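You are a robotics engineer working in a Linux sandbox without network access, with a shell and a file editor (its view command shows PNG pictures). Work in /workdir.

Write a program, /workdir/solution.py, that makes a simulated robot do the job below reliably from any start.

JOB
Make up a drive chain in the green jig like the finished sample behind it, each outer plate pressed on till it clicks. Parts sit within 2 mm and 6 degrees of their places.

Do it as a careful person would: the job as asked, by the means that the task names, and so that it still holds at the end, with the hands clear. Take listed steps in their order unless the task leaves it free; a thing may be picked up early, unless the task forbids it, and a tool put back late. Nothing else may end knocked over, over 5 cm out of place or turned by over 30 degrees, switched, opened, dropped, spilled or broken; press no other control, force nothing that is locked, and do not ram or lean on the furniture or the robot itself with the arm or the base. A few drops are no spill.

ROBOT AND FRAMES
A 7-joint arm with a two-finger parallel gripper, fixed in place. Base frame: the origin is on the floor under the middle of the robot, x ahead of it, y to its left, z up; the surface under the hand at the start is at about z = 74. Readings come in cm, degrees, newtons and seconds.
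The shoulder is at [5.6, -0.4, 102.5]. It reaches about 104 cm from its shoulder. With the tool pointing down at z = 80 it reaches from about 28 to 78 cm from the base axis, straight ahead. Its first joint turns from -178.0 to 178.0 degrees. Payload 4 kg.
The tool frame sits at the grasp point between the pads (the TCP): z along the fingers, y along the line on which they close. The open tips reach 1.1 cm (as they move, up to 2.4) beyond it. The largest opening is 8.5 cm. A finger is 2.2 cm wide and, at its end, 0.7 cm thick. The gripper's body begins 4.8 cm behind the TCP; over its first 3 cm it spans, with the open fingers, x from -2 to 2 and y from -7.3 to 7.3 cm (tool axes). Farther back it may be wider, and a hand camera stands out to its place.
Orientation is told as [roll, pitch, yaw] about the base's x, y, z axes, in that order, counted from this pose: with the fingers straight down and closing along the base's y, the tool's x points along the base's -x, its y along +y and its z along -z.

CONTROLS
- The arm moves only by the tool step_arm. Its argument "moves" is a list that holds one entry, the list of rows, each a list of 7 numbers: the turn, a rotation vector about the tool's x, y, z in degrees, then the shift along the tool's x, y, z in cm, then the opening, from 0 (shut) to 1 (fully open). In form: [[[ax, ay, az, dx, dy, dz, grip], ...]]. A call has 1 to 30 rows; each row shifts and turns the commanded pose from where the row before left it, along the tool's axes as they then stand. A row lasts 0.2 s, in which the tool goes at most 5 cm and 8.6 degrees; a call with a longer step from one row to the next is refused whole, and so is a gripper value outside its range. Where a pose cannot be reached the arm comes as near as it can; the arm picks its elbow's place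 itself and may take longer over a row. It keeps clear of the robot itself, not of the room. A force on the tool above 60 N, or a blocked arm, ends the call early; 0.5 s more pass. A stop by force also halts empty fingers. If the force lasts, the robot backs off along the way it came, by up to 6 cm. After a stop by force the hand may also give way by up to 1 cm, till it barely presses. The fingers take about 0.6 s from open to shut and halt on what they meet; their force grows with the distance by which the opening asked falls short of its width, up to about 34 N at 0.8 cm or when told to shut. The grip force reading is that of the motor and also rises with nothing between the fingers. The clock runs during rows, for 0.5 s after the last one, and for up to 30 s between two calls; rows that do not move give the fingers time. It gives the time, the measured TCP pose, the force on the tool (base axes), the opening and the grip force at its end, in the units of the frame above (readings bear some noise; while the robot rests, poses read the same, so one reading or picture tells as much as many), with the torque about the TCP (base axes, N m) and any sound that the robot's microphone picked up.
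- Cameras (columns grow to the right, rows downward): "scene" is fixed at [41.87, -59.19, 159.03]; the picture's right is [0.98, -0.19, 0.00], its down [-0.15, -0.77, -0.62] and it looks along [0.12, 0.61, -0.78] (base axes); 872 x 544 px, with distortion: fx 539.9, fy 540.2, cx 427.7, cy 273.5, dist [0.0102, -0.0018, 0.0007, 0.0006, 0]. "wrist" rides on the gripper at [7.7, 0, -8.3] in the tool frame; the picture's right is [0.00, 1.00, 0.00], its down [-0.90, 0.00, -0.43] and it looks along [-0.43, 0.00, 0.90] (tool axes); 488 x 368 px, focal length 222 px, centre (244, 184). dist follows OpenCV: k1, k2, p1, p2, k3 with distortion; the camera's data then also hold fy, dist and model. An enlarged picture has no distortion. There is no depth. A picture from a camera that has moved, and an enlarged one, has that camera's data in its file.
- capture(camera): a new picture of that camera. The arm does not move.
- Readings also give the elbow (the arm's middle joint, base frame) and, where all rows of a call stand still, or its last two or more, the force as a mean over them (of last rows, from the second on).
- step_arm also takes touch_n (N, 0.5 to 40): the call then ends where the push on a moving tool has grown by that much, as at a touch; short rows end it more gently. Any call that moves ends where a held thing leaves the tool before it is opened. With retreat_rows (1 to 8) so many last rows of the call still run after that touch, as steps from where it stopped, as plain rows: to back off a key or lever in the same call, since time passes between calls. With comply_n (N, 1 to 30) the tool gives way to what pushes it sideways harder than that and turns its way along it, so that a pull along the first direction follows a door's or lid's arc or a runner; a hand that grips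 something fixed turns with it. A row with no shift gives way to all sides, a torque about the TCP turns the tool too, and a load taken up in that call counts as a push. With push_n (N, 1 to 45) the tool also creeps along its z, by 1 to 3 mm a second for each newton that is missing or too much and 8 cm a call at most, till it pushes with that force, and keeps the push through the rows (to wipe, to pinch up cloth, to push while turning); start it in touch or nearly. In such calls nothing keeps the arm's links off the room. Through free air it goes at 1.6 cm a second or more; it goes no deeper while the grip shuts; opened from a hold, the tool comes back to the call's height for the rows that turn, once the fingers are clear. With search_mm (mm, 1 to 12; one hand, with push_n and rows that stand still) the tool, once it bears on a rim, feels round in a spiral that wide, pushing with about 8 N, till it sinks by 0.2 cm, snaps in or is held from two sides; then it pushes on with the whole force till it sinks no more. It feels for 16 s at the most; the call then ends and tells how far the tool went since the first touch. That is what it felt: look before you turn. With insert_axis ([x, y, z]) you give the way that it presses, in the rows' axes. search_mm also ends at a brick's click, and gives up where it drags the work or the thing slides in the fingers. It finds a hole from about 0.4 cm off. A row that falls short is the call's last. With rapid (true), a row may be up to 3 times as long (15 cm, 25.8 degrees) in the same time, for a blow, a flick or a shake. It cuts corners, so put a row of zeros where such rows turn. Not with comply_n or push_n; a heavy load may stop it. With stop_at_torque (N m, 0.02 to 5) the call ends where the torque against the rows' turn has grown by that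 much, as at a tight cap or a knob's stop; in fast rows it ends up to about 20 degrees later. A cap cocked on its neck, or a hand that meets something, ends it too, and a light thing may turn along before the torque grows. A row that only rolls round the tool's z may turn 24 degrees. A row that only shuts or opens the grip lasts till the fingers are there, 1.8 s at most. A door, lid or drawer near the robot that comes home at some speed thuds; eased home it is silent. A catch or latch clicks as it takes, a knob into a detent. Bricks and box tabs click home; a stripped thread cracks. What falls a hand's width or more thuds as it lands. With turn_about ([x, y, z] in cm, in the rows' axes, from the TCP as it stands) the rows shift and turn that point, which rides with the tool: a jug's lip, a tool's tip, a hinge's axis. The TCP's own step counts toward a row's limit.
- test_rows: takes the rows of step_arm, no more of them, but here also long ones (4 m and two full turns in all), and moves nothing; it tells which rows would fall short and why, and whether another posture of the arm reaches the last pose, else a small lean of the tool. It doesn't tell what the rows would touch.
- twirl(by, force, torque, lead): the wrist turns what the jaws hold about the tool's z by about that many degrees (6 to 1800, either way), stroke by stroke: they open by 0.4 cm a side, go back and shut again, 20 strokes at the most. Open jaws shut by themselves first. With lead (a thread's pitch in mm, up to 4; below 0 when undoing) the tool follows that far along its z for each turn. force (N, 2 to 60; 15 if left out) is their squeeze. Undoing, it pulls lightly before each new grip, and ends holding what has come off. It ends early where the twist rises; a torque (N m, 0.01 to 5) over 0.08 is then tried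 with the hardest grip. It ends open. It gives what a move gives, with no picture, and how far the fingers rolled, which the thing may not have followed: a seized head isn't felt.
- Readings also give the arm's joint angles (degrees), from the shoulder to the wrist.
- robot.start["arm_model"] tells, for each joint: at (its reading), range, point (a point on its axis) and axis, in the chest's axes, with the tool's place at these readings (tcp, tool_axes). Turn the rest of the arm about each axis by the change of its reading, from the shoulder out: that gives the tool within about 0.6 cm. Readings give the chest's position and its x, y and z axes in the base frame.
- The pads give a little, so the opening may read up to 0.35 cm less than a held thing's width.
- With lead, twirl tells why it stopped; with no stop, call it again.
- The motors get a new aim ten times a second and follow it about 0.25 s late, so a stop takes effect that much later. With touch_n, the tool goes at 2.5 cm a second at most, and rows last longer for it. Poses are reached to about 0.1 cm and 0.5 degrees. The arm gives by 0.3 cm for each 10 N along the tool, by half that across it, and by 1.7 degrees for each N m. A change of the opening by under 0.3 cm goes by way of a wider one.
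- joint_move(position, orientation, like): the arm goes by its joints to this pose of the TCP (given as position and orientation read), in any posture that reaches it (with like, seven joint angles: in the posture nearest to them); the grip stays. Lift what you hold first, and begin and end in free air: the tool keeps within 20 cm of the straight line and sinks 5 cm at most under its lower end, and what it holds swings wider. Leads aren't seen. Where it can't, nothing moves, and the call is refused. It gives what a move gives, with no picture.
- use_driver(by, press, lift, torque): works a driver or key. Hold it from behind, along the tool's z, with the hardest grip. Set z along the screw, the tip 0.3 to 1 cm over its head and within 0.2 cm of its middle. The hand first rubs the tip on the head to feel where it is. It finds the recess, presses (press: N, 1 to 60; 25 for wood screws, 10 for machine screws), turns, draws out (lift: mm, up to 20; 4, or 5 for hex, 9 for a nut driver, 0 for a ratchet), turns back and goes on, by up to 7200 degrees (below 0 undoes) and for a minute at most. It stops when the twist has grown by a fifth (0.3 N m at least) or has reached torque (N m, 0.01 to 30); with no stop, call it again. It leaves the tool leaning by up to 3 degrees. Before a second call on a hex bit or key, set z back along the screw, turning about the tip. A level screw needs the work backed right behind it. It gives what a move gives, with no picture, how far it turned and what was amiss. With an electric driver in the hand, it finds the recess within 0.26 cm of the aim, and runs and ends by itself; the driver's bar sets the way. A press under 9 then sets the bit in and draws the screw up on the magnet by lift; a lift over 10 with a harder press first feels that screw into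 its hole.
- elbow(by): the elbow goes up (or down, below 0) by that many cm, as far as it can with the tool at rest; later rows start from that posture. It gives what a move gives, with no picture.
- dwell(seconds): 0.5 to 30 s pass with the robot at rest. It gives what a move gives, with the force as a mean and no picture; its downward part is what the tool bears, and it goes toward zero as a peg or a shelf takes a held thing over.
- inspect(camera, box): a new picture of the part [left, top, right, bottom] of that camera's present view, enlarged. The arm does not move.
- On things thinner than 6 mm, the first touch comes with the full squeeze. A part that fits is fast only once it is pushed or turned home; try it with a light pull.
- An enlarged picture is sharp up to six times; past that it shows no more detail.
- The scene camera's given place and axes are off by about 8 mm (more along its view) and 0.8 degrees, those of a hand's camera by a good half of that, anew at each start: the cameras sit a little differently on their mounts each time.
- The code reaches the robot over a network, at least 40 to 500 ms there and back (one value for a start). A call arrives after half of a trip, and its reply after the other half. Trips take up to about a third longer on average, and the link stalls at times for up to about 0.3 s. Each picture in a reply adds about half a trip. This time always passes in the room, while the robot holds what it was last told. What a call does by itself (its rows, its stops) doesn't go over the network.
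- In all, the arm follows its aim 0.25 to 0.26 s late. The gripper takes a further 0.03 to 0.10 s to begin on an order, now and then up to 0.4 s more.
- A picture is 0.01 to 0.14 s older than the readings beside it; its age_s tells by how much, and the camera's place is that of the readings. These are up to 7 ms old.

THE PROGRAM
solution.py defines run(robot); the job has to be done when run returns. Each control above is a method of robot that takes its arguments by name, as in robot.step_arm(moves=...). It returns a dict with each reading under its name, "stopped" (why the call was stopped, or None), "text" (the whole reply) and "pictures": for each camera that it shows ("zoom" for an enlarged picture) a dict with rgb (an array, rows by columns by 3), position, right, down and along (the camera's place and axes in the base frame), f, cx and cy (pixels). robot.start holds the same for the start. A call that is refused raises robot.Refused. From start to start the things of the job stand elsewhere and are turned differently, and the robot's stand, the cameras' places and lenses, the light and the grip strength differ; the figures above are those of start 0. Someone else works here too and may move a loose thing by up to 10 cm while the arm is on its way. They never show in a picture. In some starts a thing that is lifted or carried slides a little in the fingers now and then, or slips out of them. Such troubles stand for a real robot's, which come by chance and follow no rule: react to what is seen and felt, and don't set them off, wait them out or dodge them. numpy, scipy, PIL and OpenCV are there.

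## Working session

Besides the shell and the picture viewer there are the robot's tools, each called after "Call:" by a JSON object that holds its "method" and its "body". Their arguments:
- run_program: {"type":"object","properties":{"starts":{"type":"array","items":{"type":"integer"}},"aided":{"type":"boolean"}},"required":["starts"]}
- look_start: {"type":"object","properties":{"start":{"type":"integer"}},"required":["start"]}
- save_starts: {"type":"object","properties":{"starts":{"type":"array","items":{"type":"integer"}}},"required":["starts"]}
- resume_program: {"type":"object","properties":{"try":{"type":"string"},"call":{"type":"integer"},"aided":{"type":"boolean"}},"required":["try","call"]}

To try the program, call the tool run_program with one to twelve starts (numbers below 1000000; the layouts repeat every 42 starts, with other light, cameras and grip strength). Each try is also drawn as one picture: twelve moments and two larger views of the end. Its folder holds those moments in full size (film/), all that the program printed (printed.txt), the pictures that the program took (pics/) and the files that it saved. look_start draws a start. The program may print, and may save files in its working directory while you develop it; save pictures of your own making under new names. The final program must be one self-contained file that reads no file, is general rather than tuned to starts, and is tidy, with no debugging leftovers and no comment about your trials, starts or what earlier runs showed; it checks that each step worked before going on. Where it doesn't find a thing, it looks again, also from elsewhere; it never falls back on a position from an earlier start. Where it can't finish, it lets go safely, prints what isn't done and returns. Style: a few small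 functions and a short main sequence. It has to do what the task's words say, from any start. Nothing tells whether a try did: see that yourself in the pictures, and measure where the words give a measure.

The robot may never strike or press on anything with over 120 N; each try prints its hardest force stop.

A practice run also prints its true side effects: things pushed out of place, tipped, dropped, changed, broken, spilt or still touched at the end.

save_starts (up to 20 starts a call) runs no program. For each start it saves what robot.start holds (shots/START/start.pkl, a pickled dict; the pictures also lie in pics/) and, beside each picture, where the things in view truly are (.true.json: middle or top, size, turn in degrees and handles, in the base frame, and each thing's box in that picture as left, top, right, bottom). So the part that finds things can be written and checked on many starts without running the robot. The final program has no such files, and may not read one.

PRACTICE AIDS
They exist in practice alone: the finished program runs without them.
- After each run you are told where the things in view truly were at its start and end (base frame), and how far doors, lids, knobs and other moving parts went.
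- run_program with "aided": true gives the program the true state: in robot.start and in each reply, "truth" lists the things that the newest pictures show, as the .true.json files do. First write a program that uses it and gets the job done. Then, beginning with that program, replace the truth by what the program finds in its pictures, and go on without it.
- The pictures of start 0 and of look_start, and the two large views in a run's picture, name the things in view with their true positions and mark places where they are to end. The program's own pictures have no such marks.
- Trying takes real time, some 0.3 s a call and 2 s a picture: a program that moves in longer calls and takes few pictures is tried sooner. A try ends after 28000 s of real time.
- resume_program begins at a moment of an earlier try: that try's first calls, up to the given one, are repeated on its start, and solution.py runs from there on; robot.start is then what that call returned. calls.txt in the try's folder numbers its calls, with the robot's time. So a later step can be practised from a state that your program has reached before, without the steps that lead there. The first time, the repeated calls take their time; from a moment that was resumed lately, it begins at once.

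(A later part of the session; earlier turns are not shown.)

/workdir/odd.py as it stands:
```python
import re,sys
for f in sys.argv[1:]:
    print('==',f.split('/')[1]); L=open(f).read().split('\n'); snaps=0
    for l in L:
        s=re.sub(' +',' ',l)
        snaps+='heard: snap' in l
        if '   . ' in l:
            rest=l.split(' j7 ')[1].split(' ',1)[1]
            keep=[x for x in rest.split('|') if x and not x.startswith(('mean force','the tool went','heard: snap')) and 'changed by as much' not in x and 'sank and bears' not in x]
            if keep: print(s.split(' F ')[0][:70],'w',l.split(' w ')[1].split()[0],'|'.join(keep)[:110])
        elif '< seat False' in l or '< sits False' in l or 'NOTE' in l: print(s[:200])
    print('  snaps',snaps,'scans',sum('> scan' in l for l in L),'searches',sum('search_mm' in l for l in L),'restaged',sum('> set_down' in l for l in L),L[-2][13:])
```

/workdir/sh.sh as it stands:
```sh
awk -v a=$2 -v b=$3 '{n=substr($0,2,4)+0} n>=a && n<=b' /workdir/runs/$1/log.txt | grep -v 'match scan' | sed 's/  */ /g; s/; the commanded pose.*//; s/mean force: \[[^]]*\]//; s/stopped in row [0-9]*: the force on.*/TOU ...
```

Call:
{"method": "run_program", "body": {"starts": [2,33,20,32,59,50,47,51,55,60,63,64], "aided": true}}

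```text
start 2: the program ran to its end; ended at 891 s after 497 calls; force stops 0; side effects: none; picture: runs/013_start2/film.png
truly, at the start (base frame, cm): pin link middle [49.3, 28.2, 75.1], turned -6.0 degrees; pin link middle [47.6, 43.1, 75.1], turned -8.0 degrees; pin link middle [69.3, 30.5, 75.1], turned -101.0 degrees; pin link middle [43.2, 62.5, 75.1], turned -140.0 degrees; pin link middle [57.5, 54.1, 75.1], turned -117.0 degrees; roller link middle [73.6, 22.5, 74.7], turned 83.0 degrees; roller link middle [85.3, 14.8, 74.7], turned 34.0 degrees; roller link middle [35.6, 17.4, 74.7], turned 79.0 degrees; roller link middle [40.0, 32.8, 74.7], turned -86.0 degrees; roller link middle [66.9, 13.8, 74.7], turned 11.0 degrees; roller link middle [58.9, -0.5, 74.7], turned -46.0 degrees; outer plate middle [55.2, 47.4, 75.3], turned -84.0 degrees; outer plate middle [55.9, 40.9, 75.3], turned -84.0 degrees; outer plate middle [56.7, 34.3, 75.3], turned -84.0 degrees; outer plate middle [57.4, 27.8, 75.3], turned -84.0 degrees; outer plate middle [58.1, 21.2, 75.3], turned -84.0 degrees
truly, at the end (base frame, cm): pin link middle [64.0, 37.0, 77.5], turned 91.0 degrees; pin link middle [64.0, 33.2, 77.5], turned 90.0 degrees; pin link middle [64.0, 40.8, 77.5], turned -90.0 degrees; pin link middle [64.0, 29.4, 77.5], turned -91.0 degrees; roller link middle [64.0, 46.5, 77.3], turned -90.0 degrees; roller link middle [64.0, 35.1, 77.4], turned 90.0 degrees; roller link middle [64.0, 31.3, 77.4], turned 90.0 degrees; roller link middle [64.0, 42.7, 77.4], turned 90.0 degrees; roller link middle [64.0, 38.9, 77.4], turned 89.0 degrees; roller link middle [64.0, 27.5, 77.4], turned 89.0 degrees; outer plate middle [64.0, 29.4, 78.2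], turned -90.0 degrees; outer plate middle [64.0, 44.6, 78.2], turned 90.0 degrees; outer plate middle [64.0, 40.8, 78.2], turned -90.0 degrees; outer plate middle [64.0, 37.0, 78.2], turned -89.0 degrees; outer plate middle [64.0, 33.2, 78.2], turned -90.0 degrees; plate rail middle [56.7, 34.3, 74.6], turned -84.0 degrees
The chain is made up.

start 33: the program ran to its end; ended at 568 s after 393 calls; force stops 0; side effects: none; picture: runs/013_start33/film.png
truly, at the start (base frame, cm): pin link middle [36.7, 43.9, 75.1], turned 169.0 degrees; pin link middle [46.6, 28.7, 75.1], turned 107.0 degrees; pin link middle [56.8, 54.7, 75.1], turned 128.0 degrees; pin link middle [43.7, 58.5, 75.1], turned -123.0 degrees; pin link middle [40.6, 34.8, 75.1], turned -39.0 degrees; roller link middle [50.3, 5.8, 74.7], turned -83.0 degrees; roller link middle [85.1, 16.4, 74.7], turned 12.0 degrees; roller link middle [73.2, 24.3, 74.7], turned -68.0 degrees; roller link middle [49.9, -4.1, 74.7], turned 74.0 degrees; roller link middle [43.4, 19.3, 74.7], turned 146.0 degrees; roller link middle [67.7, 9.6, 74.7], turned 114.0 degrees; outer plate middle [58.5, 39.8, 75.3], turned -99.0 degrees; outer plate middle [57.5, 33.2, 75.3], turned -99.0 degrees; outer plate middle [56.5, 26.7, 75.3], turned -99.0 degrees; outer plate middle [55.5, 20.2, 75.3], turned -99.0 degrees; outer plate middle [54.4, 13.7, 75.3], turned -99.0 degrees
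truly, at the end (base frame, cm): pin link middle [64.0, 23.2, 77.5], turned -90.0 degrees; pin link middle [64.0, 34.6, 77.5], turned 91.0 degrees; pin link middle [64.0, 27.0, 77.5], turned 88.0 degrees; pin link middle [64.0, 19.4, 77.5], turned -90.0 degrees; pin link middle [64.0, 30.8, 77.5], turned -90.0 degrees; roller link middle [64.0, 25.1, 77.4], turned -90.0 degrees; roller link middle [64.0, 36.5, 77.4], turned -90.0 degrees; roller link middle [64.0, 21.3, 77.4], turned 89.0 degrees; roller link middle [64.0, 28.9, 77.4], turned -91.0 degrees; roller link middle [64.0, 32.7, 77.4], turned -90.0 degrees; outer plate middle [58.5, 39.8, 75.3], turned -99.0 degrees; outer plate middle [57.5, 33.2, 75.3], turned -99.0 degrees; outer plate middle [56.5, 26.7, 75.3], turned -99.0 degrees; outer plate middle [55.5, 20.2, 75.3], turned -99.0 degrees; outer plate middle [54.4, 13.7, 75.3], turned -99.0 degrees
Stopped: no roller link was found that the hand can get at. Not fitted: {'roller link': 1, 'outer plate': 5}

start 20: the program ran to its end; ended at 612 s after 445 calls; force stops 0; side effects: none; picture: runs/013_start20/film.png
truly, at the start (base frame, cm): pin link middle [38.0, -60.6, 75.1], turned -169.0 degrees; pin link middle [50.1, -54.7, 75.1], turned 46.0 degrees; pin link middle [56.5, -52.0, 75.1], turned -103.0 degrees; pin link middle [63.1, -36.4, 75.1], turned 86.0 degrees; pin link middle [41.0, -30.0, 75.1], turned -152.0 degrees; roller link middle [25.7, -72.2, 74.7], turned 164.0 degrees; roller link middle [18.1, -76.2, 74.7], turned 22.0 degrees; roller link middle [12.6, -40.8, 74.7], turned 56.0 degrees; roller link middle [26.3, -42.3, 74.7], turned 112.0 degrees; roller link middle [10.1, -73.5, 74.7],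 turned -26.0 degrees; roller link middle [11.9, -61.0, 74.7], turned -134.0 degrees; outer plate middle [36.5, -46.5, 75.3], turned -138.0 degrees; outer plate middle [31.5, -50.9, 75.3], turned -138.0 degrees; outer plate middle [26.6, -55.3, 75.3], turned -138.0 degrees; outer plate middle [21.7, -59.6, 75.3], turned -138.0 degrees; outer plate middle [16.8, -64.0, 75.3], turned -138.0 degrees
truly, at the end (base frame, cm): pin link middle [38.8, -51.7, 77.5], turned 45.0 degrees; pin link middle [41.4, -49.0, 77.5], turned -135.0 degrees; pin link middle [36.1, -54.4, 77.5], turned -135.0 degrees; pin link middle [30.7, -59.8, 77.5], turned 45.0 degrees; pin link middle [33.4, -57.1, 77.5], turned -135.0 degrees; roller link middle [40.1, -50.4, 77.4], turned 45.0 degrees; roller link middle [34.7, -55.8, 77.4], turned 45.0 degrees; roller link middle [32.0, -58.5, 77.4], turned 45.0 degrees; roller link middle [42.8, -47.7, 77.3], turned 45.0 degrees; roller link middle [29.3, -61.2, 77.4], turned -135.0 degrees; roller link middle [37.4, -53.1, 77.4], turned -135.0 degrees; outer plate middle [41.4, -49.0, 78.2], turned -135.0 degrees; outer plate middle [38.8, -51.7, 78.2], turned -135.0 degrees; outer plate middle [36.1, -54.4, 78.2], turned -135.0 degrees; outer plate middle [33.4, -57.1, 78.2], turned -135.0 degrees; outer plate middle [30.7, -59.8, 78.2], turned -135.0 degrees
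The chain is made up.

start 32: the program ran to its end; ended at 718 s after 494 calls; force stops 0; side effects: none; picture: runs/013_start32/film.png
truly, at the start (base frame, cm): pin link middle [63.3, 46.3, 75.1], turned -42.0 degrees; pin link middle [78.2, 41.0, 75.1], turned 180.0 degrees; pin link middle [68.6, 4.9, 75.1], turned 88.0 degrees; pin link middle [69.7, 23.6, 75.1], turned 34.0 degrees; pin link middle [67.3, 35.5, 75.1], turned 39.0 degrees; roller link middle [55.6, -8.0, 74.7], turned 104.0 degrees; roller link middle [54.8, -21.1, 74.7], turned -165.0 degrees; roller link middle [40.1, 9.1, 74.7], turned 50.0 degrees; roller link middle [71.0, -16.8, 74.7], turned 160.0 degrees; roller link middle [76.3, -4.3, 74.7], turned -112.0 degrees; roller link middle [53.0, -12.9, 74.7], turned 179.0 degrees; outer plate middle [59.1, 32.2, 75.3], turned -98.0 degrees; outer plate middle [58.2, 25.6, 75.3], turned -98.0 degrees; outer plate middle [57.3, 19.1, 75.3], turned -98.0 degrees; outer plate middle [56.3, 12.6, 75.3], turned -98.0 degrees; outer plate middle [55.4, 6.0, 75.3], turned -98.0 degrees
truly, at the end (base frame, cm): pin link middle [64.0, 4.3, 77.5], turned -90.0 degrees; pin link middle [64.0, 8.2, 77.5], turned 90.0 degrees; pin link middle [64.0, 15.8, 77.5], turned 90.0 degrees; pin link middle [64.0, 19.6, 77.5], turned 90.0 degrees; pin link middle [64.0, 12.0, 77.5], turned 90.0 degrees; roller link middle [64.0, 13.9, 77.4], turned 89.0 degrees; roller link middle [64.0, 2.4, 77.4], turned -90.0 degrees; roller link middle [64.0, 21.5, 77.4], turned 89.0 degrees; roller link middle [64.0, 6.3, 77.4], turned -90.0 degrees; roller link middle [64.0, 17.7, 77.4], turned -90.0 degrees; roller link middle [64.0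, 10.1, 77.4], turned -89.0 degrees; outer plate middle [64.0, 4.3, 78.2], turned -90.0 degrees; outer plate middle [64.0, 8.2, 78.2], turned -90.0 degrees; outer plate middle [64.0, 19.6, 78.2], turned -90.0 degrees; outer plate middle [64.0, 15.8, 78.2], turned -90.0 degrees; outer plate middle [64.0, 12.0, 78.2], turned -90.0 degrees
The chain is made up.

start 59: the program ran to its end; ended at 834 s after 446 calls; force stops 0; side effects: none; picture: runs/013_start59/film.png
truly, at the start (base frame, cm): pin link middle [65.3, 39.0, 75.1], turned -78.0 degrees; pin link middle [72.2, 30.7, 75.1], turned 142.0 degrees; pin link middle [53.7, 19.6, 75.1], turned 33.0 degrees; pin link middle [64.8, 47.2, 75.1], turned -36.0 degrees; pin link middle [89.7, 33.7, 75.1], turned -132.0 degrees; roller link middle [51.7, 3.0, 74.7], turned 102.0 degrees; roller link middle [76.1, 15.6, 74.7], turned -141.0 degrees; roller link middle [63.7, -14.6, 74.7], turned -149.0 degrees; roller link middle [65.5, -23.2, 74.7], turned -133.0 degrees; roller link middle [56.7, -18.5, 74.7], turned -18.0 degrees; roller link middle [78.2, -9.7, 74.7], turned 69.0 degrees; outer plate middle [63.0, 22.4, 75.3], turned -89.0 degrees; outer plate middle [63.1, 15.8, 75.3], turned -89.0 degrees; outer plate middle [63.1, 9.2, 75.3], turned -89.0 degrees; outer plate middle [63.2, 2.6, 75.3], turned -89.0 degrees; outer plate middle [63.2, -4.0, 75.3], turned -89.0 degrees
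truly, at the end (base frame, cm): pin link middle [69.0, 12.0, 77.5], turned -88.0 degrees; pin link middle [69.0, 19.6, 77.5], turned -91.0 degrees; pin link middle [69.0, 15.8, 77.5], turned 90.0 degrees; pin link middle [69.0, 4.3, 77.5], turned -90.0 degrees; pin link middle [69.0, 8.2, 77.5], turned -91.0 degrees; roller link middle [69.0, 17.7, 77.4], turned 89.0 degrees; roller link middle [69.0, 21.5, 77.4], turned -90.0 degrees; roller link middle [69.0, 10.1, 77.4], turned -90.0 degrees; roller link middle [69.0, 6.2, 77.4], turned -90.0 degrees; roller link middle [69.0, 13.9, 77.4], turned 90.0 degrees; outer plate middle [63.0, 22.4, 75.3], turned -89.0 degrees; outer plate middle [63.1, 15.8, 75.3], turned -89.0 degrees; outer plate middle [63.1, 9.2, 75.3], turned -89.0 degrees; outer plate middle [63.2, 2.6, 75.3], turned -89.0 degrees; outer plate middle [63.2, -4.0, 75.3], turned -89.0 degrees
Trying again: a part slipped out of the fingers
Stopped: no roller link was found that the hand can get at. Not fitted: {'roller link': 1, 'outer plate': 5}

start 50: the program ran to its end; ended at 816 s after 520 calls; force stops 0; side effects: none; picture: runs/013_start50/film.png
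truly, at the start (base frame, cm): pin link middle [79.4, 22.9, 75.1], turned -123.0 degrees; pin link middle [56.5, 23.4, 75.1], turned -64.0 degrees; pin link middle [62.2, 32.1, 75.1], turned 129.0 degrees; pin link middle [56.9, 42.6, 75.1], turned 124.0 degrees; pin link middle [72.2, 35.0, 75.1], turned -117.0 degrees; roller link middle [61.3, -19.0, 74.7], turned 0.0 degrees; roller link middle [76.7, -6.6, 74.7], turned -139.0 degrees; roller link middle [82.5, -16.9, 74.7], turned 138.0 degrees; roller link middle [89.7, -15.8, 74.7], turned -91.0 degrees; roller link middle [74.6, 7.9, 74.7], turned -158.0 degrees; roller link middle [54.4, -25.5, 74.7], turned 9.0 degrees; outer plate middle [59.8, 16.3, 75.3], turned -95.0 degrees; outer plate middle [59.3, 9.7, 75.3], turned -95.0 degrees; outer plate middle [58.7, 3.1, 75.3], turned -95.0 degrees; outer plate middle [58.2, -3.5, 75.3], turned -95.0 degrees; outer plate middle [57.6, -10.0, 75.3], turned -95.0 degrees
truly, at the end (base frame, cm): pin link middle [69.0, 10.8, 77.5], turned 91.0 degrees; pin link middle [69.0, 14.6, 77.5], turned -90.0 degrees; pin link middle [69.0, 7.0, 77.5], turned 90.0 degrees; pin link middle [69.0, -0.6, 77.5], turned 90.0 degrees; pin link middle [69.0, 3.2, 77.5], turned 90.0 degrees; roller link middle [69.0, 8.9, 77.4], turned -90.0 degrees; roller link middle [69.0, 12.7, 77.4], turned -90.0 degrees; roller link middle [69.0, 5.1, 77.4], turned 89.0 degrees; roller link middle [69.0, 1.3, 77.4], turned -90.0 degrees; roller link middle [69.0, 16.5, 77.3], turned -91.0 degrees; roller link middle [69.0, -2.5, 77.3], turned -88.0 degrees; outer plate middle [69.0, 14.6, 78.2], turned -90.0 degrees; outer plate middle [69.0, 10.8, 78.2], turned -89.0 degrees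; outer plate middle [69.0, 7.0, 78.2], turned -90.0 degrees; outer plate middle [69.0, 3.2, 78.2], turned -91.0 degrees; outer plate middle [69.0, -0.6, 78.2], turned -90.0 degrees
Trying again: the fingers shut beside the pin link
The chain is made up.

start 47: the program ran to its end; ended at 843 s after 587 calls; force stops 0; side effects: none; picture: runs/013_start47/film.png
truly, at the start (base frame, cm): pin link middle [58.8, 44.2, 75.1], turned -27.0 degrees; pin link middle [75.3, 17.5, 75.1], turned 4.0 degrees; pin link middle [48.0, 30.3, 75.1], turned 96.0 degrees; pin link middle [74.8, 34.5, 75.1], turned -37.0 degrees; pin link middle [55.7, 30.7, 75.1], turned -11.0 degrees; roller link middle [76.1, 3.0, 74.7], turned -18.0 degrees; roller link middle [51.0, 14.4, 74.7], turned 58.0 degrees; roller link middle [77.0, -15.3, 74.7], turned -84.0 degrees; roller link middle [51.2, 21.1, 74.7], turned 60.0 degrees; roller link middle [57.8, -21.7, 74.7], turned -23.0 degrees; roller link middle [42.0, -7.4, 74.7], turned -94.0 degrees; outer plate middle [59.5, 25.2, 75.3], turned -90.0 degrees; outer plate middle [59.5, 18.6, 75.3], turned -90.0 degrees; outer plate middle [59.5, 12.0, 75.3], turned -90.0 degrees; outer plate middle [59.5, 5.4, 75.3], turned -90.0 degrees; outer plate middle [59.5, -1.2, 75.3], turned -90.0 degrees
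truly, at the end (base frame, cm): pin link middle [69.0, 4.4, 77.5], turned 89.0 degrees; pin link middle [69.0, 19.6, 77.5], turned 90.0 degrees; pin link middle [69.0, 8.2, 77.5], turned 90.0 degrees; pin link middle [69.0, 15.8, 77.5], turned 90.0 degrees; pin link middle [69.0, 12.0, 77.5], turned 90.0 degrees; roller link middle [69.0, 17.7, 77.4], turned 90.0 degrees; roller link middle [69.0, 13.9, 77.4], turned 90.0 degrees; roller link middle [69.0, 10.1, 77.4], turned 90.0 degrees; roller link middle [69.0, 21.5, 77.4], turned 90.0 degrees; roller link middle [69.0, 6.3, 77.4], turned 90.0 degrees; roller link middle [69.0, 2.4, 77.4], turned -90.0 degrees; outer plate middle [59.5, 25.2, 75.3], turned -90.0 degrees; outer plate middle [59.5, 18.6, 75.3], turned -90.0 degrees; outer plate middle [59.5, 12.0, 75.3], turned -90.0 degrees; outer plate middle [59.5, 5.4, 75.3], turned -90.0 degrees; outer plate middle [59.5, -1.2, 75.3], turned -90.0 degrees
Trying again: the pin link is not where it was seen
Trying again: the outer plate is not where it was seen
Trying again: the outer plate is not where it was seen
Trying again: the outer plate is not where it was seen
Trying again: the outer plate is not where it was seen
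Trying again: the outer plate is not where it was seen
Trying again: the outer plate is not where it was seen
Trying again: the outer plate is not where it was seen
Trying again: the outer plate is not where it was seen
Trying again: the outer plate is not where it was seen
Trying again: the outer plate is not where it was seen
Stopped: a outer plate could not be fitted. Not fitted: {'outer plate': 5}

start 51: the program ran to its end; ended at 902 s after 593 calls; force stops 0; side effects: none; picture: runs/013_start51/film.png
truly, at the start (base frame, cm): pin link middle [70.3, 7.2, 75.1], turned 40.0 degrees; pin link middle [71.0, 47.3, 75.1], turned -19.0 degrees; pin link middle [51.5, 43.2, 75.1], turned -82.0 degrees; pin link middle [70.5, 34.5, 75.1], turned 58.0 degrees; pin link middle [58.3, 11.7, 75.1], turned 109.0 degrees; roller link middle [68.5, -18.5, 74.7], turned -175.0 degrees; roller link middle [84.0, -10.1, 74.7], turned 140.0 degrees; roller link middle [69.7, 15.0, 74.7], turned 45.0 degrees; roller link middle [72.5, -4.3, 74.7], turned 65.0 degrees; roller link middle [56.7, -13.2, 74.7], turned 46.0 degrees; roller link middle [40.4, -11.0, 74.7], turned 138.0 degrees; outer plate middle [52.8, 28.1, 75.3], turned -90.0 degrees; outer plate middle [52.8, 21.5, 75.3], turned -90.0 degrees; outer plate middle [52.8, 14.9, 75.3], turned -90.0 degrees; outer plate middle [52.8, 8.3, 75.3], turned -90.0 degrees; outer plate middle [52.8, 1.7, 75.3], turned -90.0 degrees
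truly, at the end (base frame, cm): pin link middle [64.0, 4.3, 77.5], turned -90.0 degrees; pin link middle [64.0, 8.2, 77.5], turned -90.0 degrees; pin link middle [64.0, 12.0, 77.5], turned 90.0 degrees; pin link middle [64.0, 15.8, 77.5], turned 91.0 degrees; roller link middle [64.0, 6.3, 77.4], turned -89.0 degrees; roller link middle [64.0, 10.1, 77.4], turned -90.0 degrees; roller link middle [64.0, 21.5, 77.4], turned 89.0 degrees; roller link middle [64.0, 17.7, 77.4], turned 91.0 degrees; roller link middle [64.0, 13.9, 77.4], turned 90.0 degrees; roller link middle [64.0, 2.4, 77.4], turned 89.0 degrees; outer plate middle [64.0, 4.3, 78.2], turned -90.0 degrees; outer plate middle [64.0, 19.6, 78.2], turned -90.0 degrees; outer plate middle [64.0, 15.8, 78.2], turned -89.0 degrees; outer plate middle [64.0, 12.0, 78.2], turned -90.0 degrees; outer plate middle [64.0, 8.2, 78.2], turned -91.0 degrees; plate rail middle [52.7, 14.9, 74.6], turned -90.0 degrees
Trying again: the fingers shut beside the pin link
Trying again: the outer plate is not where it was seen
Trying again: the outer plate is not where it was seen
Trying again: the outer plate is not where it was seen
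The chain is made up.

start 55: the program ran to its end; ended at 505 s after 402 calls; force stops 0; side effects: none; picture: runs/013_start55/film.png
truly, at the start (base frame, cm): pin link middle [66.1, 30.0, 75.1], turned 33.0 degrees; pin link middle [49.6, 36.7, 75.1], turned 8.0 degrees; pin link middle [52.9, 41.9, 75.1], turned -84.0 degrees; pin link middle [45.2, 18.4, 75.1], turned -112.0 degrees; pin link middle [63.3, 24.9, 75.1], turned -70.0 degrees; roller link middle [67.3, -14.6, 74.7], turned 37.0 degrees; roller link middle [78.8, -10.7, 74.7], turned 66.0 degrees; roller link middle [71.4, 1.1, 74.7], turned -14.0 degrees; roller link middle [72.3, -23.7, 74.7], turned -52.0 degrees; roller link middle [39.3, -6.2, 74.7], turned -114.0 degrees; roller link middle [43.6, -16.0, 74.7], turned 128.0 degrees; outer plate middle [58.2, 19.7, 75.3], turned -98.0 degrees; outer plate middle [57.3, 13.2, 75.3], turned -98.0 degrees; outer plate middle [56.4, 6.7, 75.3], turned -98.0 degrees; outer plate middle [55.5, 0.1, 75.3], turned -98.0 degrees; outer plate middle [54.6, -6.4, 75.3], turned -98.0 degrees
truly, at the end (base frame, cm): pin link middle [66.1, 30.0, 75.1], turned 33.0 degrees; pin link middle [49.6, 36.7, 75.1], turned 8.0 degrees; pin link middle [52.9, 41.9, 75.1], turned -84.0 degrees; pin link middle [45.2, 18.4, 75.1], turned -112.0 degrees; pin link middle [64.0, 14.6, 77.5], turned -90.0 degrees; roller link middle [67.3, -14.6, 74.7], turned 37.0 degrees; roller link middle [78.8, -10.7, 74.7], turned 66.0 degrees; roller link middle [71.4, 1.1, 74.7], turned -14.0 degrees; roller link middle [72.3, -23.7, 74.7], turned -52.0 degrees; roller link middle [39.3, -6.2, 74.7], turned -114.0 degrees; roller link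 middle [43.6, -16.0, 74.7], turned 128.0 degrees; outer plate middle [58.2, 19.7, 75.3], turned -98.0 degrees; outer plate middle [57.3, 13.2, 75.3], turned -98.0 degrees; outer plate middle [56.4, 6.7, 75.3], turned -98.0 degrees; outer plate middle [55.5, 0.1, 75.3], turned -98.0 degrees; outer plate middle [54.6, -6.4, 75.3], turned -98.0 degrees
Trying again: the fingers shut beside the pin link
Trying again: the fingers shut beside the pin link
Trying again: the fingers shut beside the pin link
Trying again: the fingers shut beside the pin link
Trying again: the fingers shut beside the pin link
Trying again: the fingers shut beside the pin link
Trying again: the fingers shut beside the pin link
Trying again: the fingers shut beside the pin link
Trying again: the fingers shut beside the pin link
Trying again: the fingers shut beside the pin link
Stopped: a pin link could not be fitted. Not fitted: {'pin link': 4, 'roller link': 6, 'outer plate': 5}

start 60: the program ran to its end; ended at 631 s after 466 calls; force stops 0; side effects: none; picture: runs/013_start60/film.png
truly, at the start (base frame, cm): pin link middle [56.5, 35.1, 75.1], turned 49.0 degrees; pin link middle [39.6, 36.2, 75.1], turned 13.0 degrees; pin link middle [73.5, 14.1, 75.1], turned -101.0 degrees; pin link middle [68.8, 22.5, 75.1], turned -82.0 degrees; pin link middle [77.7, 32.2, 75.1], turned -72.0 degrees; roller link middle [47.3, -17.9, 74.7], turned -30.0 degrees; roller link middle [54.8, 29.1, 74.7], turned -65.0 degrees; roller link middle [71.0, 4.4, 74.7], turned 148.0 degrees; roller link middle [68.9, -28.7, 74.7], turned 174.0 degrees; roller link middle [41.6, -3.2, 74.7], turned -7.0 degrees; roller link middle [71.4, -6.9, 74.7], turned -28.0 degrees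; outer plate middle [55.8, 18.8, 75.3], turned -90.0 degrees; outer plate middle [55.9, 12.2, 75.3], turned -90.0 degrees; outer plate middle [55.9, 5.6, 75.3], turned -90.0 degrees; outer plate middle [56.0, -1.0, 75.3], turned -90.0 degrees; outer plate middle [56.0, -7.6, 75.3], turned -90.0 degrees
truly, at the end (base frame, cm): pin link middle [64.0, 12.0, 77.5], turned 90.0 degrees; pin link middle [64.0, 4.4, 77.5], turned 90.0 degrees; pin link middle [64.0, 15.8, 77.5], turned -90.0 degrees; pin link middle [64.0, 8.2, 77.5], turned -90.0 degrees; roller link middle [64.0, 6.3, 77.4], turned -90.0 degrees; roller link middle [64.0, 21.5, 77.3], turned -91.0 degrees; roller link middle [64.0, 17.7, 77.4], turned -89.0 degrees; roller link middle [64.0, 2.5, 77.4], turned -90.0 degrees; roller link middle [64.0, 10.1, 77.4], turned 89.0 degrees; roller link middle [64.0, 13.9, 77.4], turned 91.0 degrees; outer plate middle [64.0, 19.6, 78.2], turned -90.0 degrees; outer plate middle [64.0, 15.8, 78.2], turned -90.0 degrees; outer plate middle [64.0, 12.0, 78.2], turned -91.0 degrees; outer plate middle [64.0, 8.2, 78.2], turned -90.0 degrees; outer plate middle [64.0, 4.4, 78.2], turned -91.0 degrees; plate rail middle [55.9, 5.6, 74.6], turned -90.0 degrees
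The chain is made up.

start 63: the program ran to its end; ended at 751 s after 498 calls; force stops 0; side effects: none; picture: runs/013_start63/film.png
truly, at the start (base frame, cm): pin link middle [69.3, 3.6, 75.1], turned 132.0 degrees; pin link middle [43.2, 13.2, 75.1], turned -10.0 degrees; pin link middle [63.3, 38.1, 75.1], turned 12.0 degrees; pin link middle [72.0, 33.5, 75.1], turned 116.0 degrees; pin link middle [74.4, 43.0, 75.1], turned -11.0 degrees; roller link middle [42.7, 2.9, 74.7], turned -43.0 degrees; roller link middle [77.5, -19.8, 74.7], turned 137.0 degrees; roller link middle [68.4, 16.5, 74.7], turned 89.0 degrees; roller link middle [58.3, -13.0, 74.7], turned -117.0 degrees; roller link middle [68.2, -9.6, 74.7], turned 128.0 degrees; roller link middle [54.1, -25.5, 74.7], turned 168.0 degrees; outer plate middle [57.5, 21.8, 75.3], turned -103.0 degrees; outer plate middle [56.0, 15.3, 75.3], turned -103.0 degrees; outer plate middle [54.6, 8.9, 75.3], turned -103.0 degrees; outer plate middle [53.2, 2.5, 75.3], turned -103.0 degrees; outer plate middle [51.7, -4.0, 75.3], turned -103.0 degrees
truly, at the end (base frame, cm): pin link middle [64.0, 14.6, 77.5], turned -90.0 degrees; pin link middle [64.0, 10.8, 77.5], turned 90.0 degrees; pin link middle [64.0, 3.2, 77.5], turned 90.0 degrees; pin link middle [64.0, 7.0, 77.5], turned 90.0 degrees; pin link middle [64.0, -0.6, 77.5], turned -90.0 degrees; roller link middle [64.0, 8.9, 77.4], turned -90.0 degrees; roller link middle [64.0, 1.3, 77.4], turned 91.0 degrees; roller link middle [64.0, 16.5, 77.4], turned 89.0 degrees; roller link middle [64.0, 5.1, 77.4], turned -90.0 degrees; roller link middle [64.0, 12.7, 77.4], turned -90.0 degrees; roller link middle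 [64.0, -2.5, 77.4], turned 89.0 degrees; outer plate middle [64.0, -0.6, 78.2], turned -90.0 degrees; outer plate middle [64.0, 14.6, 78.2], turned -90.0 degrees; outer plate middle [64.0, 10.8, 78.2], turned -90.0 degrees; outer plate middle [64.0, 7.0, 78.2], turned -90.0 degrees; outer plate middle [64.0, 3.2, 78.2], turned -90.0 degrees
The chain is made up.

start 64: the program ran to its end; ended at 753 s after 540 calls; force stops 0; side effects: none; picture: runs/013_start64/film.png
truly, at the start (base frame, cm): pin link middle [82.2, 30.8, 75.1], turned -46.0 degrees; pin link middle [69.5, 26.2, 75.1], turned -156.0 degrees; pin link middle [74.3, 39.9, 75.1], turned -12.0 degrees; pin link middle [57.9, 25.6, 75.1], turned -90.0 degrees; pin link middle [50.5, 34.2, 75.1], turned 3.0 degrees; roller link middle [75.3, 2.1, 74.7], turned -179.0 degrees; roller link middle [62.7, -20.1, 74.7], turned 98.0 degrees; roller link middle [71.7, -18.5, 74.7], turned 87.0 degrees; roller link middle [77.7, -12.1, 74.7], turned 53.0 degrees; roller link middle [75.4, 8.3, 74.7], turned -116.0 degrees; roller link middle [51.9, -8.6, 74.7], turned -10.0 degrees; outer plate middle [59.4, 17.6, 75.3], turned -87.0 degrees; outer plate middle [59.8, 11.0, 75.3], turned -87.0 degrees; outer plate middle [60.2, 4.4, 75.3], turned -87.0 degrees; outer plate middle [60.5, -2.2, 75.3], turned -87.0 degrees; outer plate middle [60.9, -8.8, 75.3], turned -87.0 degrees
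truly, at the end (base frame, cm): pin link middle [69.0, 2.0, 77.5], turned 90.0 degrees; pin link middle [69.0, -5.6, 77.5], turned -90.0 degrees; pin link middle [69.0, 5.8, 77.5], turned -90.0 degrees; pin link middle [69.0, -1.8, 77.5], turned 90.0 degrees; roller link middle [69.0, 7.7, 77.4], turned -91.0 degrees; roller link middle [69.0, -3.7, 77.4], turned 90.0 degrees; roller link middle [69.0, 0.1, 77.4], turned 90.0 degrees; roller link middle [69.0, 3.9, 77.4], turned 90.0 degrees; roller link middle [69.0, 11.6, 77.4], turned -90.0 degrees; roller link middle [69.0, -7.5, 77.4], turned -90.0 degrees; outer plate middle [69.0, -5.6, 78.2], turned -89.0 degrees; outer plate middle [69.0, 9.7, 78.2], turned -90.0 degrees; outer plate middle [69.0, 5.8, 78.2], turned -90.0 degrees; outer plate middle [69.0, 2.0, 78.2], turned -90.0 degrees; outer plate middle [69.0, -1.8, 78.2], turned -90.0 degrees; plate rail middle [60.2, 4.4, 74.6], turned -87.0 degrees
Trying again: the fingers shut beside the pin link
Trying again: a part slipped out of the fingers
Trying again: a part slipped out of the fingers
The chain is made up.
```

```bash
cd /workdir && python3 odd.py runs/013*/log.txt | cut -c1-170 | awk '{k=$0; sub(/^\[[^]]*\]/,"",k); if (k!=p) print; p=k}' | head -70; grep -h "< calibrate" runs/013*/log.txt | cut -c28-
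```

```text
== 013_start2
  snaps 5 scans 6 searches 2 restaged 2  real seconds 1356 cpu 118
== 013_start20
  snaps 5 scans 5 searches 0 restaged 1  real seconds 1080 cpu 107
== 013_start32
  snaps 5 scans 6 searches 1 restaged 2  real seconds 1237 cpu 127
== 013_start33
[ 391 563.6] NOTE choose Trouble no roller link was found that the hand can get at
  snaps 0 scans 17 searches 1 restaged 1  real seconds 988 cpu 136
== 013_start47
[ 103 145.6] NOTE take Mishap the pin link is not where it was seen
[ 363 491.5] NOTE take Mishap the outer plate is not where it was seen
[ 585 821.4] NOTE fit Trouble a outer plate could not be fitted
  snaps 0 scans 24 searches 0 restaged 1  real seconds 1485 cpu 330
== 013_start50
[ 88 153.9] NOTE take Mishap the fingers shut beside the pin link
  snaps 5 scans 8 searches 3 restaged 3  real seconds 1343 cpu 121
== 013_start51
[ 87 145.4] NOTE take Mishap the fingers shut beside the pin link
[ 466 702.5] NOTE take Mishap the outer plate is not where it was seen
  snaps 5 scans 20 searches 0 restaged 2  real seconds 1414 cpu 163
== 013_start55
[ 75 112.6] . 22 [61.41, 23.92, 97.86] w 8.53 out of reach, approached as far as the arm can: row 17 (row 17: joint 1 at its end (1 is at the shoulder); sho
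[ 76 113.4] . 6 [61.36, 23.98, 97.93] w 8.53 out of reach, approached as far as the arm can: row 1 (row 1: joint 1 at its end (1 is at the shoulder); short
[ 80 119.8] . 5 [62.98, 24.62, 87.06] w 8.53 out of reach, approached as far as the arm can: row 5 (row 5: joint 1 at its end (1 is at the shoulder); short
[ 81 120.6] . 1 [63.11, 24.6, 86.12] w 8.53 out of reach, approached as far as the arm can: row 1 (row 1: joint 1 at its end (1 is at the shoulder); short
[ 99 142.5] . 8 [65.13, 23.4, 84.31] w 1.48 out of reach, approached as far as the arm can: row 5 (row 5: joint 1 at its end (1 is at the shoulder); short
[ 100 143.2] . 4 [65.13, 23.36, 84.3] w 1.48 out of reach, approached as far as the arm can: row 1 (row 1: joint 1 at its end (1 is at the shoulder); short
[ 103 146.0] . 4 [65.25, 23.46, 84.29] w 1.88 out of reach, approached as far as the arm can: row 1 (row 1: joint 1 at its end (1 is at the shoulder); short
[ 104 146.8] . 9 {'comply_n': 25} [65.23, 23.44, 84.16] w 1.88 out of reach, approached as far as the arm can: row 1 (row 1: joint 1 at its end (1 is at the shoulder); sh
[ 106 148.3] . 9 {'comply_n': 25} [65.36, 23.38, 84.09] w 1.88 out of reach, approached as far as the arm can: row 1 (row 1: joint 1 at its end (1 is at the shoulder); sh
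[ 107 149.1] . 9 {'comply_n': 25} [65.35, 23.38, 84.08] w 1.88 out of reach, approached as far as the arm can: row 1 (row 1: joint 1 at its end (1 is at the shoulder); sh
[ 108 149.9] . 9 {'comply_n': 25} [65.35, 23.37, 83.96] w 1.88 out of reach, approached as far as the arm can: row 1 (row 1: joint 1 at its end (1 is at the shoulder); sh
[ 109 150.6] . 20 {'touch_n': 6} [65.35, 23.37, 83.96] w 1.88 out of reach, approached as far as the arm can: row 1 (row 1: joint 1 at its end (1 is at the shoulder); sho
[ 110 151.4] . 10 {'comply_n': 25} [65.43, 23.36, 83.85] w 1.88 out of reach, approached as far as the arm can: row 1 (row 1: joint 1 at its end (1 is at the shoulder); s
[ 111 152.2] . 10 {'comply_n': 25} [65.54, 23.38, 83.76] w 1.88 out of reach, approached as far as the arm can: row 1 (row 1: joint 1 at its end (1 is at the shoulder); s
[ 112 152.9] . 10 {'comply_n': 25} [65.52, 23.41, 83.65] w 1.88 out of reach, approached as far as the arm can: row 1 (row 1: joint 1 at its end (1 is at the shoulder); s
[ 113 153.7] . 10 {'comply_n': 25} [65.58, 23.32, 83.53] w 1.88 out of reach, approached as far as the arm can: row 1 (row 1: joint 1 at its end (1 is at the shoulder); s
[ 114 154.5] . 10 {'comply_n': 25} [65.61, 23.27, 83.54] w 1.88 out of reach, approached as far as the arm can: row 1 (row 1: joint 1 at its end (1 is at the shoulder); s
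[ 117 157.5] . 3 [65.65, 23.3, 83.58] w 0.98 out of reach, approached as far as the arm can: row 1 (row 1: joint 1 at its end (1 is at the shoulder); short
[ 117 157.5] NOTE take Mishap the fingers shut beside the pin link
[ 119 159.0] . 5 [65.73, 23.13, 84.83] w 0.98 out of reach, approached as far as the arm can: row 1 (row 1: joint 1 at its end (1 is at the shoulder); short
[ 120 159.8] . 5 [65.75, 22.99, 85.72] w 0.98 out of reach, approached as far as the arm can: row 1 (row 1: joint 1 at its end (1 is at the shoulder); short
[ 130 181.6] . 3 [65.76, 23.09, 85.71] w 8.53 out of reach, approached as far as the arm can: row 1 (row 1: joint 1 at its end (1 is at the shoulder); short
[ 131 182.4] . 3 [65.76, 23.09, 85.72] w 8.53 out of reach, approached as far as the arm can: row 1 (row 1: joint 1 at its end (1 is at the shoulder); short
[ 134 185.3] . 4 [65.75, 23.21, 85.61] w 1.86 out of reach, approached as far as the arm can: row 1 (row 1: joint 1 at its end (1 is at the shoulder); short
[ 135 186.1] . 10 {'comply_n': 25} [65.74, 23.23, 85.47] w 1.86 out of reach, approached as far as the arm can: row 1 (row 1: joint 1 at its end (1 is at the shoulder); s
[ 136 186.8] . 9 {'comply_n': 25} [65.84, 23.23, 85.41] w 1.86 out of reach, approached as far as the arm can: row 1 (row 1: joint 1 at its end (1 is at the shoulder); sh
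[ 137 187.6] . 9 {'comply_n': 25} [65.84, 23.23, 85.39] w 1.86 out of reach, approached as far as the arm can: row 1 (row 1: joint 1 at its end (1 is at the shoulder); sh
[ 138 188.4] . 9 {'comply_n': 25} [65.84, 23.13, 85.3] w 1.86 out of reach, approached as far as the arm can: row 1 (row 1: joint 1 at its end (1 is at the shoulder); sho
[ 139 189.2] . 9 {'comply_n': 25} [65.83, 23.14, 85.28] w 1.86 out of reach, approached as far as the arm can: row 1 (row 1: joint 1 at its end (1 is at the shoulder); sh
[ 140 190.1] . 22 {'touch_n': 6} [65.85, 23.4, 84.85] w 1.86 out of reach, approached as far as the arm can: row 2 (row 2: joint 1 at its end (1 is at the shoulder); shor
[ 141 190.9] . 11 {'comply_n': 25} [65.93, 23.5, 84.64] w 1.86 out of reach, approached as far as the arm can: row 1 (row 1: joint 1 at its end (1 is at the shoulder); sh
[ 142 191.7] . 11 {'comply_n': 25} [65.9, 23.39, 84.62] w 1.86 out of reach, approached as far as the arm can: row 1 (row 1: joint 1 at its end (1 is at the shoulder); sh
[ 143 192.4] . 11 {'comply_n': 25} [65.99, 23.42, 84.48] w 1.86 out of reach, approached as far as the arm can: row 1 (row 1: joint 1 at its end (1 is at the shoulder); s
[ 144 193.2] . 10 {'comply_n': 25} [65.99, 23.41, 84.37] w 1.86 out of reach, approached as far as the arm can: row 1 (row 1: joint 1 at its end (1 is at the shoulder); s
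[ 145 194.0] . 10 {'comply_n': 25} [66.08, 23.32, 84.26] w 1.86 out of reach, approached as far as the arm can: row 1 (row 1: joint 1 at its end (1 is at the shoulder); s
[ 148 197.0] . 3 [66.08, 23.32, 84.27] w 1.01 out of reach, approached as far as the arm can: row 1 (row 1: joint 1 at its end (1 is at the shoulder); short
[ 148 197.0] NOTE take Mishap the fingers shut beside the pin link
[ 150 198.5] . 6 [66.1, 23.2, 85.24] w 1.01 out of reach, approached as far as the arm can: row 1 (row 1: joint 1 at its end (1 is at the shoulder); short
[ 151 199.3] . 5 [66.19, 23.08, 86.04] w 1.01 out of reach, approached as far as the arm can: row 1 (row 1: joint 1 at its end (1 is at the shoulder); short
[ 162 216.8] . 3 [66.19, 23.09, 86.05] w 8.52 out of reach, approached as far as the arm can: row 1 (row 1: joint 1 at its end (1 is at the shoulder); short
[ 163 217.6] . 3 [66.27, 23.2, 86.07] w 8.52 out of reach, approached as far as the arm can: row 1 (row 1: joint 1 at its end (1 is at the shoulder); short
[ 166 220.5] . 4 [66.21, 23.24, 85.99] w 1.89 out of reach, approached as far as the arm can: row 1 (row 1: joint 1 at its end (1 is at the shoulder); short
[ 167 221.3] . 10 {'comply_n': 25} [66.21, 23.23, 85.83] w 1.89 out of reach, approached as far as the arm can: row 1 (row 1: joint 1 at its end (1 is at the shoulder); s
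[ 168 222.1] . 10 {'comply_n': 25} [66.31, 23.24, 85.75] w 1.89 out of reach, approached as far as the arm can: row 1 (row 1: joint 1 at its end (1 is at the shoulder); s
[ 169 222.8] . 10 {'comply_n': 25} [66.3, 23.26, 85.63] w 1.89 out of reach, approached as far as the arm can: row 1 (row 1: joint 1 at its end (1 is at the shoulder); sh
[ 171 224.3] . 10 {'comply_n': 25} [66.41, 23.15, 85.55] w 1.89 out of reach, approached as far as the arm can: row 1 (row 1: joint 1 at its end (1 is at the shoulder); s
[ 172 225.1] . 22 {'touch_n': 6} [66.41, 23.16, 85.56] w 1.89 out of reach, approached as far as the arm can: row 1 (row 1: joint 1 at its end (1 is at the shoulder); sho
[ 173 225.9] . 11 {'comply_n': 25} [66.38, 23.27, 85.32] w 1.89 out of reach, approached as far as the arm can: row 1 (row 1: joint 1 at its end (1 is at the shoulder); s
ig [64.009, 36.967, 74.0, -89.99] mount [-0.02 -0.1   0.6   0.2   0.09 -0.01]
ig [36.028, -54.387, 74.0, -134.994] mount [-0.55 -0.26 -0.54  0.51 -0.15 -0.14]
ig [63.994, 11.976, 74.0, -89.965] mount [-0.51  0.18  0.03 -0.1  -0.03  0.31]
ig [63.995, 27.086, 74.0, -90.012] mount [-0.08  0.02 -0.83  0.33 -0.23 -0.05]
ig [69.018, 12.016, 74.0, -90.017] mount [ 0.3  -0.12 -0.3   0.4  -0.14  0.24]
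ig [68.914, 6.964, 74.0, -90.027] mount [ 0.3   0.27  0.05 -0.23  0.16  0.33]
ig [63.988, 11.984, 74.0, -90.067] mount [-0.46  0.17 -0.44  0.35 -0.62 -0.06]
ig [63.929, 7.015, 74.0, -89.994] mount [-0.33  0.29  0.36  0.29  0.43 -0.35]
ig [68.983, 11.994, 74.0, -90.037] mount [ 0.11  0.1  -0.05 -0.04 -0.08 -0.08]
ig [64.021, 11.997, 74.0, -89.988] mount [ 0.6  -0.68  0.6   0.07  0.05 -0.13]
ig [63.951, 7.081, 74.0, -89.961] mount [-0.29  0.1   0.38 -0.3   0.76 -0.36]
ig [69.045, 1.979, 74.0, -89.995] mount [ 0.14 -0.23  0.13  0.19  0.5  -0.36]
```

```bash
cd /workdir && grep -n "NOTE" runs/013_start55/log.txt | head -2 | cut -c1-60; sh sh.sh 013_start55 106 135 170; grep "match take outer\|match scan outer" runs/013_start47/log.txt | sed 's/  */ /g' | cut -c1-200 | head -12
```

```text
122:[ 117  157.5] NOTE take Mishap the fingers shut beside t
153:[ 148  197.0] NOTE take Mishap the fingers shut beside t
[ 106 148.3] . 9 {'comply_n': 25} [65.36, 23.38, 84.09] F [-1.0, -0.4, -0.8] w 1.88 j7 2.0 out of reach, approached as far as the arm can: row 1 (row 1: joint 1 at its en
[ 107 149.1] . 9 {'comply_n': 25} [65.35, 23.38, 84.08] F [-0.1, -0.3, 0.6] w 1.88 j7 1.4 out of reach, approached as far as the arm can: row 1 (row 1: joint 1 at its end
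[ 108 149.9] . 9 {'comply_n': 25} [65.35, 23.37, 83.96] F [-0.7, -0.4, 0.3] w 1.88 j7 1.4 out of reach, approached as far as the arm can: row 1 (row 1: joint 1 at its end
[ 109 150.6] . 20 {'touch_n': 6} [65.35, 23.37, 83.96] F [0.3, 0.0, -0.4] w 1.88 j7 1.4 out of reach, approached as far as the arm can: row 1 (row 1: joint 1 at its end (
[ 110 151.4] . 10 {'comply_n': 25} [65.43, 23.36, 83.85] F [0.2, 0.2, 0.2] w 1.88 j7 0.6 out of reach, approached as far as the arm can: row 1 (row 1: joint 1 at its end 
[ 111 152.2] . 10 {'comply_n': 25} [65.54, 23.38, 83.76] F [-0.4, 0.7, 0.3] w 1.88 j7 0.8 out of reach, approached as far as the arm can: row 1 (row 1: joint 1 at its end
[ 112 152.9] . 10 {'comply_n': 25} [65.52, 23.41, 83.65] F [-0.3, 0.5, -0.4] w 1.88 j7 0.2 out of reach, approached as far as the arm can: row 1 (row 1: joint 1 at its en
[ 113 153.7] . 10 {'comply_n': 25} [65.58, 23.32, 83.53] F [-0.1, 0.7, -1.2] w 1.88 j7 0.0 out of reach, approached as far as the arm can: row 1 (row 1: joint 1 at its en
[ 114 154.5] . 10 {'comply_n': 25} [65.61, 23.27, 83.54] F [-0.1, -0.4, -1.2] w 1.88 j7 0.1 out of reach, approached as far as the arm can: row 1 (row 1: joint 1 at its e
[ 115 155.6] . 1 [65.63, 23.29, 83.48] F [0.2, -0.2, -0.5] w 0.0 j7 -0.6 
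[ 116 156.7] . 1 [65.63, 23.28, 83.48] F [-0.2, -0.1, 0.5] w 0.98 j7 -0.6 
[ 117 157.5] . 3 [65.65, 23.3, 83.58] F [-0.4, -0.8, -0.1] w 0.98 j7 -0.5 out of reach, approached as far as the arm can: row 1 (row 1: joint 1 at its end (1 is at the sh
[ 117 157.5] NOTE take Mishap the fingers shut beside the pin link
[ 117 157.5] > scan
[ 118 158.3] . 1 [65.65, 23.24, 84.48] F [0.0, -0.5, -0.5] w 0.98 j7 0.2 
[ 119 159.0] . 5 [65.73, 23.13, 84.83] F [0.2, 0.0, -0.3] w 0.98 j7 1.5 out of reach, approached as far as the arm can: row 1 (row 1: joint 1 at its end (1 is at the shou
[ 120 159.8] . 5 [65.75, 22.99, 85.72] F [-0.2, 0.4, -0.1] w 0.98 j7 3.9 out of reach, approached as far as the arm can: row 1 (row 1: joint 1 at its end (1 is at the sho
[ 121 161.2] . 1 [65.76, 22.99, 85.74] F [-0.8, -0.7, 1.1] w 8.53 j7 3.9 
[ 129 161.2] < scan p o o o r r r r r o o r p p 
[ 129 161.2] > try_fitting pin link
[ 129 161.2] > choose pin link
[ 129 161.2] > take pin link
[ 130 181.6] . 3 [65.76, 23.09, 85.71] F [0.8, -0.4, -0.7] w 8.53 j7 2.8 out of reach, approached as far as the arm can: row 1 (row 1: joint 1 at its end (1 is at the sho
[ 131 182.4] . 3 [65.76, 23.09, 85.72] F [0.4, 0.0, -0.4] w 8.53 j7 2.3 out of reach, approached as far as the arm can: row 1 (row 1: joint 1 at its end (1 is at the shou
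[ 132 183.8] . 1 [65.76, 23.09, 85.73] F [-0.8, 0.0, 0.4] w 1.86 j7 2.3 
[ 133 183.8] match take pin link 0.87 off [-0.02 0.03 0. -0.11 0. 0. ] at [65.99 30.03 74. 33.27] TRUE d[ 0.11 -0.03 -0.02] yaw 33.0 tilt 0 z [74.0, 76.2]
[ 134 185.3] . 4 [65.75, 23.21, 85.61] F [0.0, 0.1, 0.0] w 1.86 j7 1.4 out of reach, approached as far as the arm can: row 1 (row 1: joint 1 at its end (1 is at the shoul
[ 135 186.1] . 10 {'comply_n': 25} [65.74, 23.23, 85.47] F [0.4, -0.4, -0.4] w 1.86 j7 0.9 out of reach, approached as far as the arm can: row 1 (row 1: joint 1 at its en

[ 50 55.3] match scan outer plate 0.73 off [ -0.55 -0.04 0. -90. 0. 0. ] at [ 59.26 25.04 74. -90. ] TRUE d[0.24 0.16 1.19] yaw -90.0 tilt 0 z [75.2, 75.4]
[ 51 55.3] match scan outer plate 0.68 off [ -0.03 -0.09 0. -83.4 0. 0. ] at [ 48.09 30.28 74. -83.4 ] TRUE d[11.41 -5.08 1.19] yaw -90.0 tilt 0 z [75.2, 75.4]
[ 52 55.3] match scan outer plate 0.82 off [ -0.03 0.02 0. -37.1 0. 0. ] at [ 74.86 34.46 74. -37.1 ] TRUE d[-15.36 -9.26 1.19] yaw -90.0 tilt 0 z [75.2, 75.4]
[ 53 55.3] match scan outer plate 0.75 off [ 0.01 0.04 0. -10.7 0. 0. ] at [ 55.72 30.71 74. -10.7 ] TRUE d[ 3.78 -5.51 1.19] yaw -90.0 tilt 0 z [75.2, 75.4]
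[ 54 55.3] match scan outer plate 0.76 off [ -0.11 0.09 0. -90. 0. 0. ] at [ 59.26 18.2 74. -90. ] TRUE d[0.24 0.4 1.19] yaw -90.0 tilt 0 z [75.2, 75.4]
[ 56 55.3] match scan outer plate 0.75 off [-0.13 -0.35 0. 89.78 0. 0. ] at [59.25 11.36 74. 89.78] TRUE d[0.25 0.64 1.19] yaw -90.0 tilt 0 z [75.2, 75.4]
[ 63 80.5] match scan outer plate 0.71 off [ -0.29 -0.16 0. -90. 0. 0. ] at [ 59.27 5.3 74. -90. ] TRUE d[0.23 0.1 1.19] yaw -90.0 tilt 0 z [75.2, 75.4]
[ 64 80.5] match scan outer plate 0.73 off [ -0.42 -0.06 0. -89.96 0. 0. ] at [ 59.27 -1.53 74. -89.96] TRUE d[0.23 0.33 1.19] yaw -90.0 tilt 0 z [75.2, 75.4]
[ 79 114.3] match scan outer plate 0.78 off [ -0.03 -0.02 0. -27.18 0. 0. ] at [ 58.83 44.2 74. -27.18] TRUE d[ 0.67 -19. 1.19] yaw -90.0 tilt 0 z [75.2, 75.4]
[ 112 150.9] match scan outer plate 0.71 off [ 0. -0.02 0. -89.8 0. 0. ] at [ 59.56 5.13 74. -89.8 ] TRUE d[-0.06 0.27 1.19] yaw -90.0 tilt 0 z [75.2, 75.4]
[ 113 150.9] match scan outer plate 0.73 off [-0.1 -0.01 0. 89.81 0. 0. ] at [59.55 -1.7 74. 89.81] TRUE d[-0.05 0.5 1.19] yaw -90.0 tilt 0 z [75.2, 75.4]
[ 144 191.6] match scan outer plate 0.69 off [ -0.07 -0.04 0. -89.67 0. 0. ] at [ 59.69 5.25 74. -89.67] TRUE d[-0.19 0.15 1.19] yaw -90.0 tilt 0 z [75.2, 75.4]
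```

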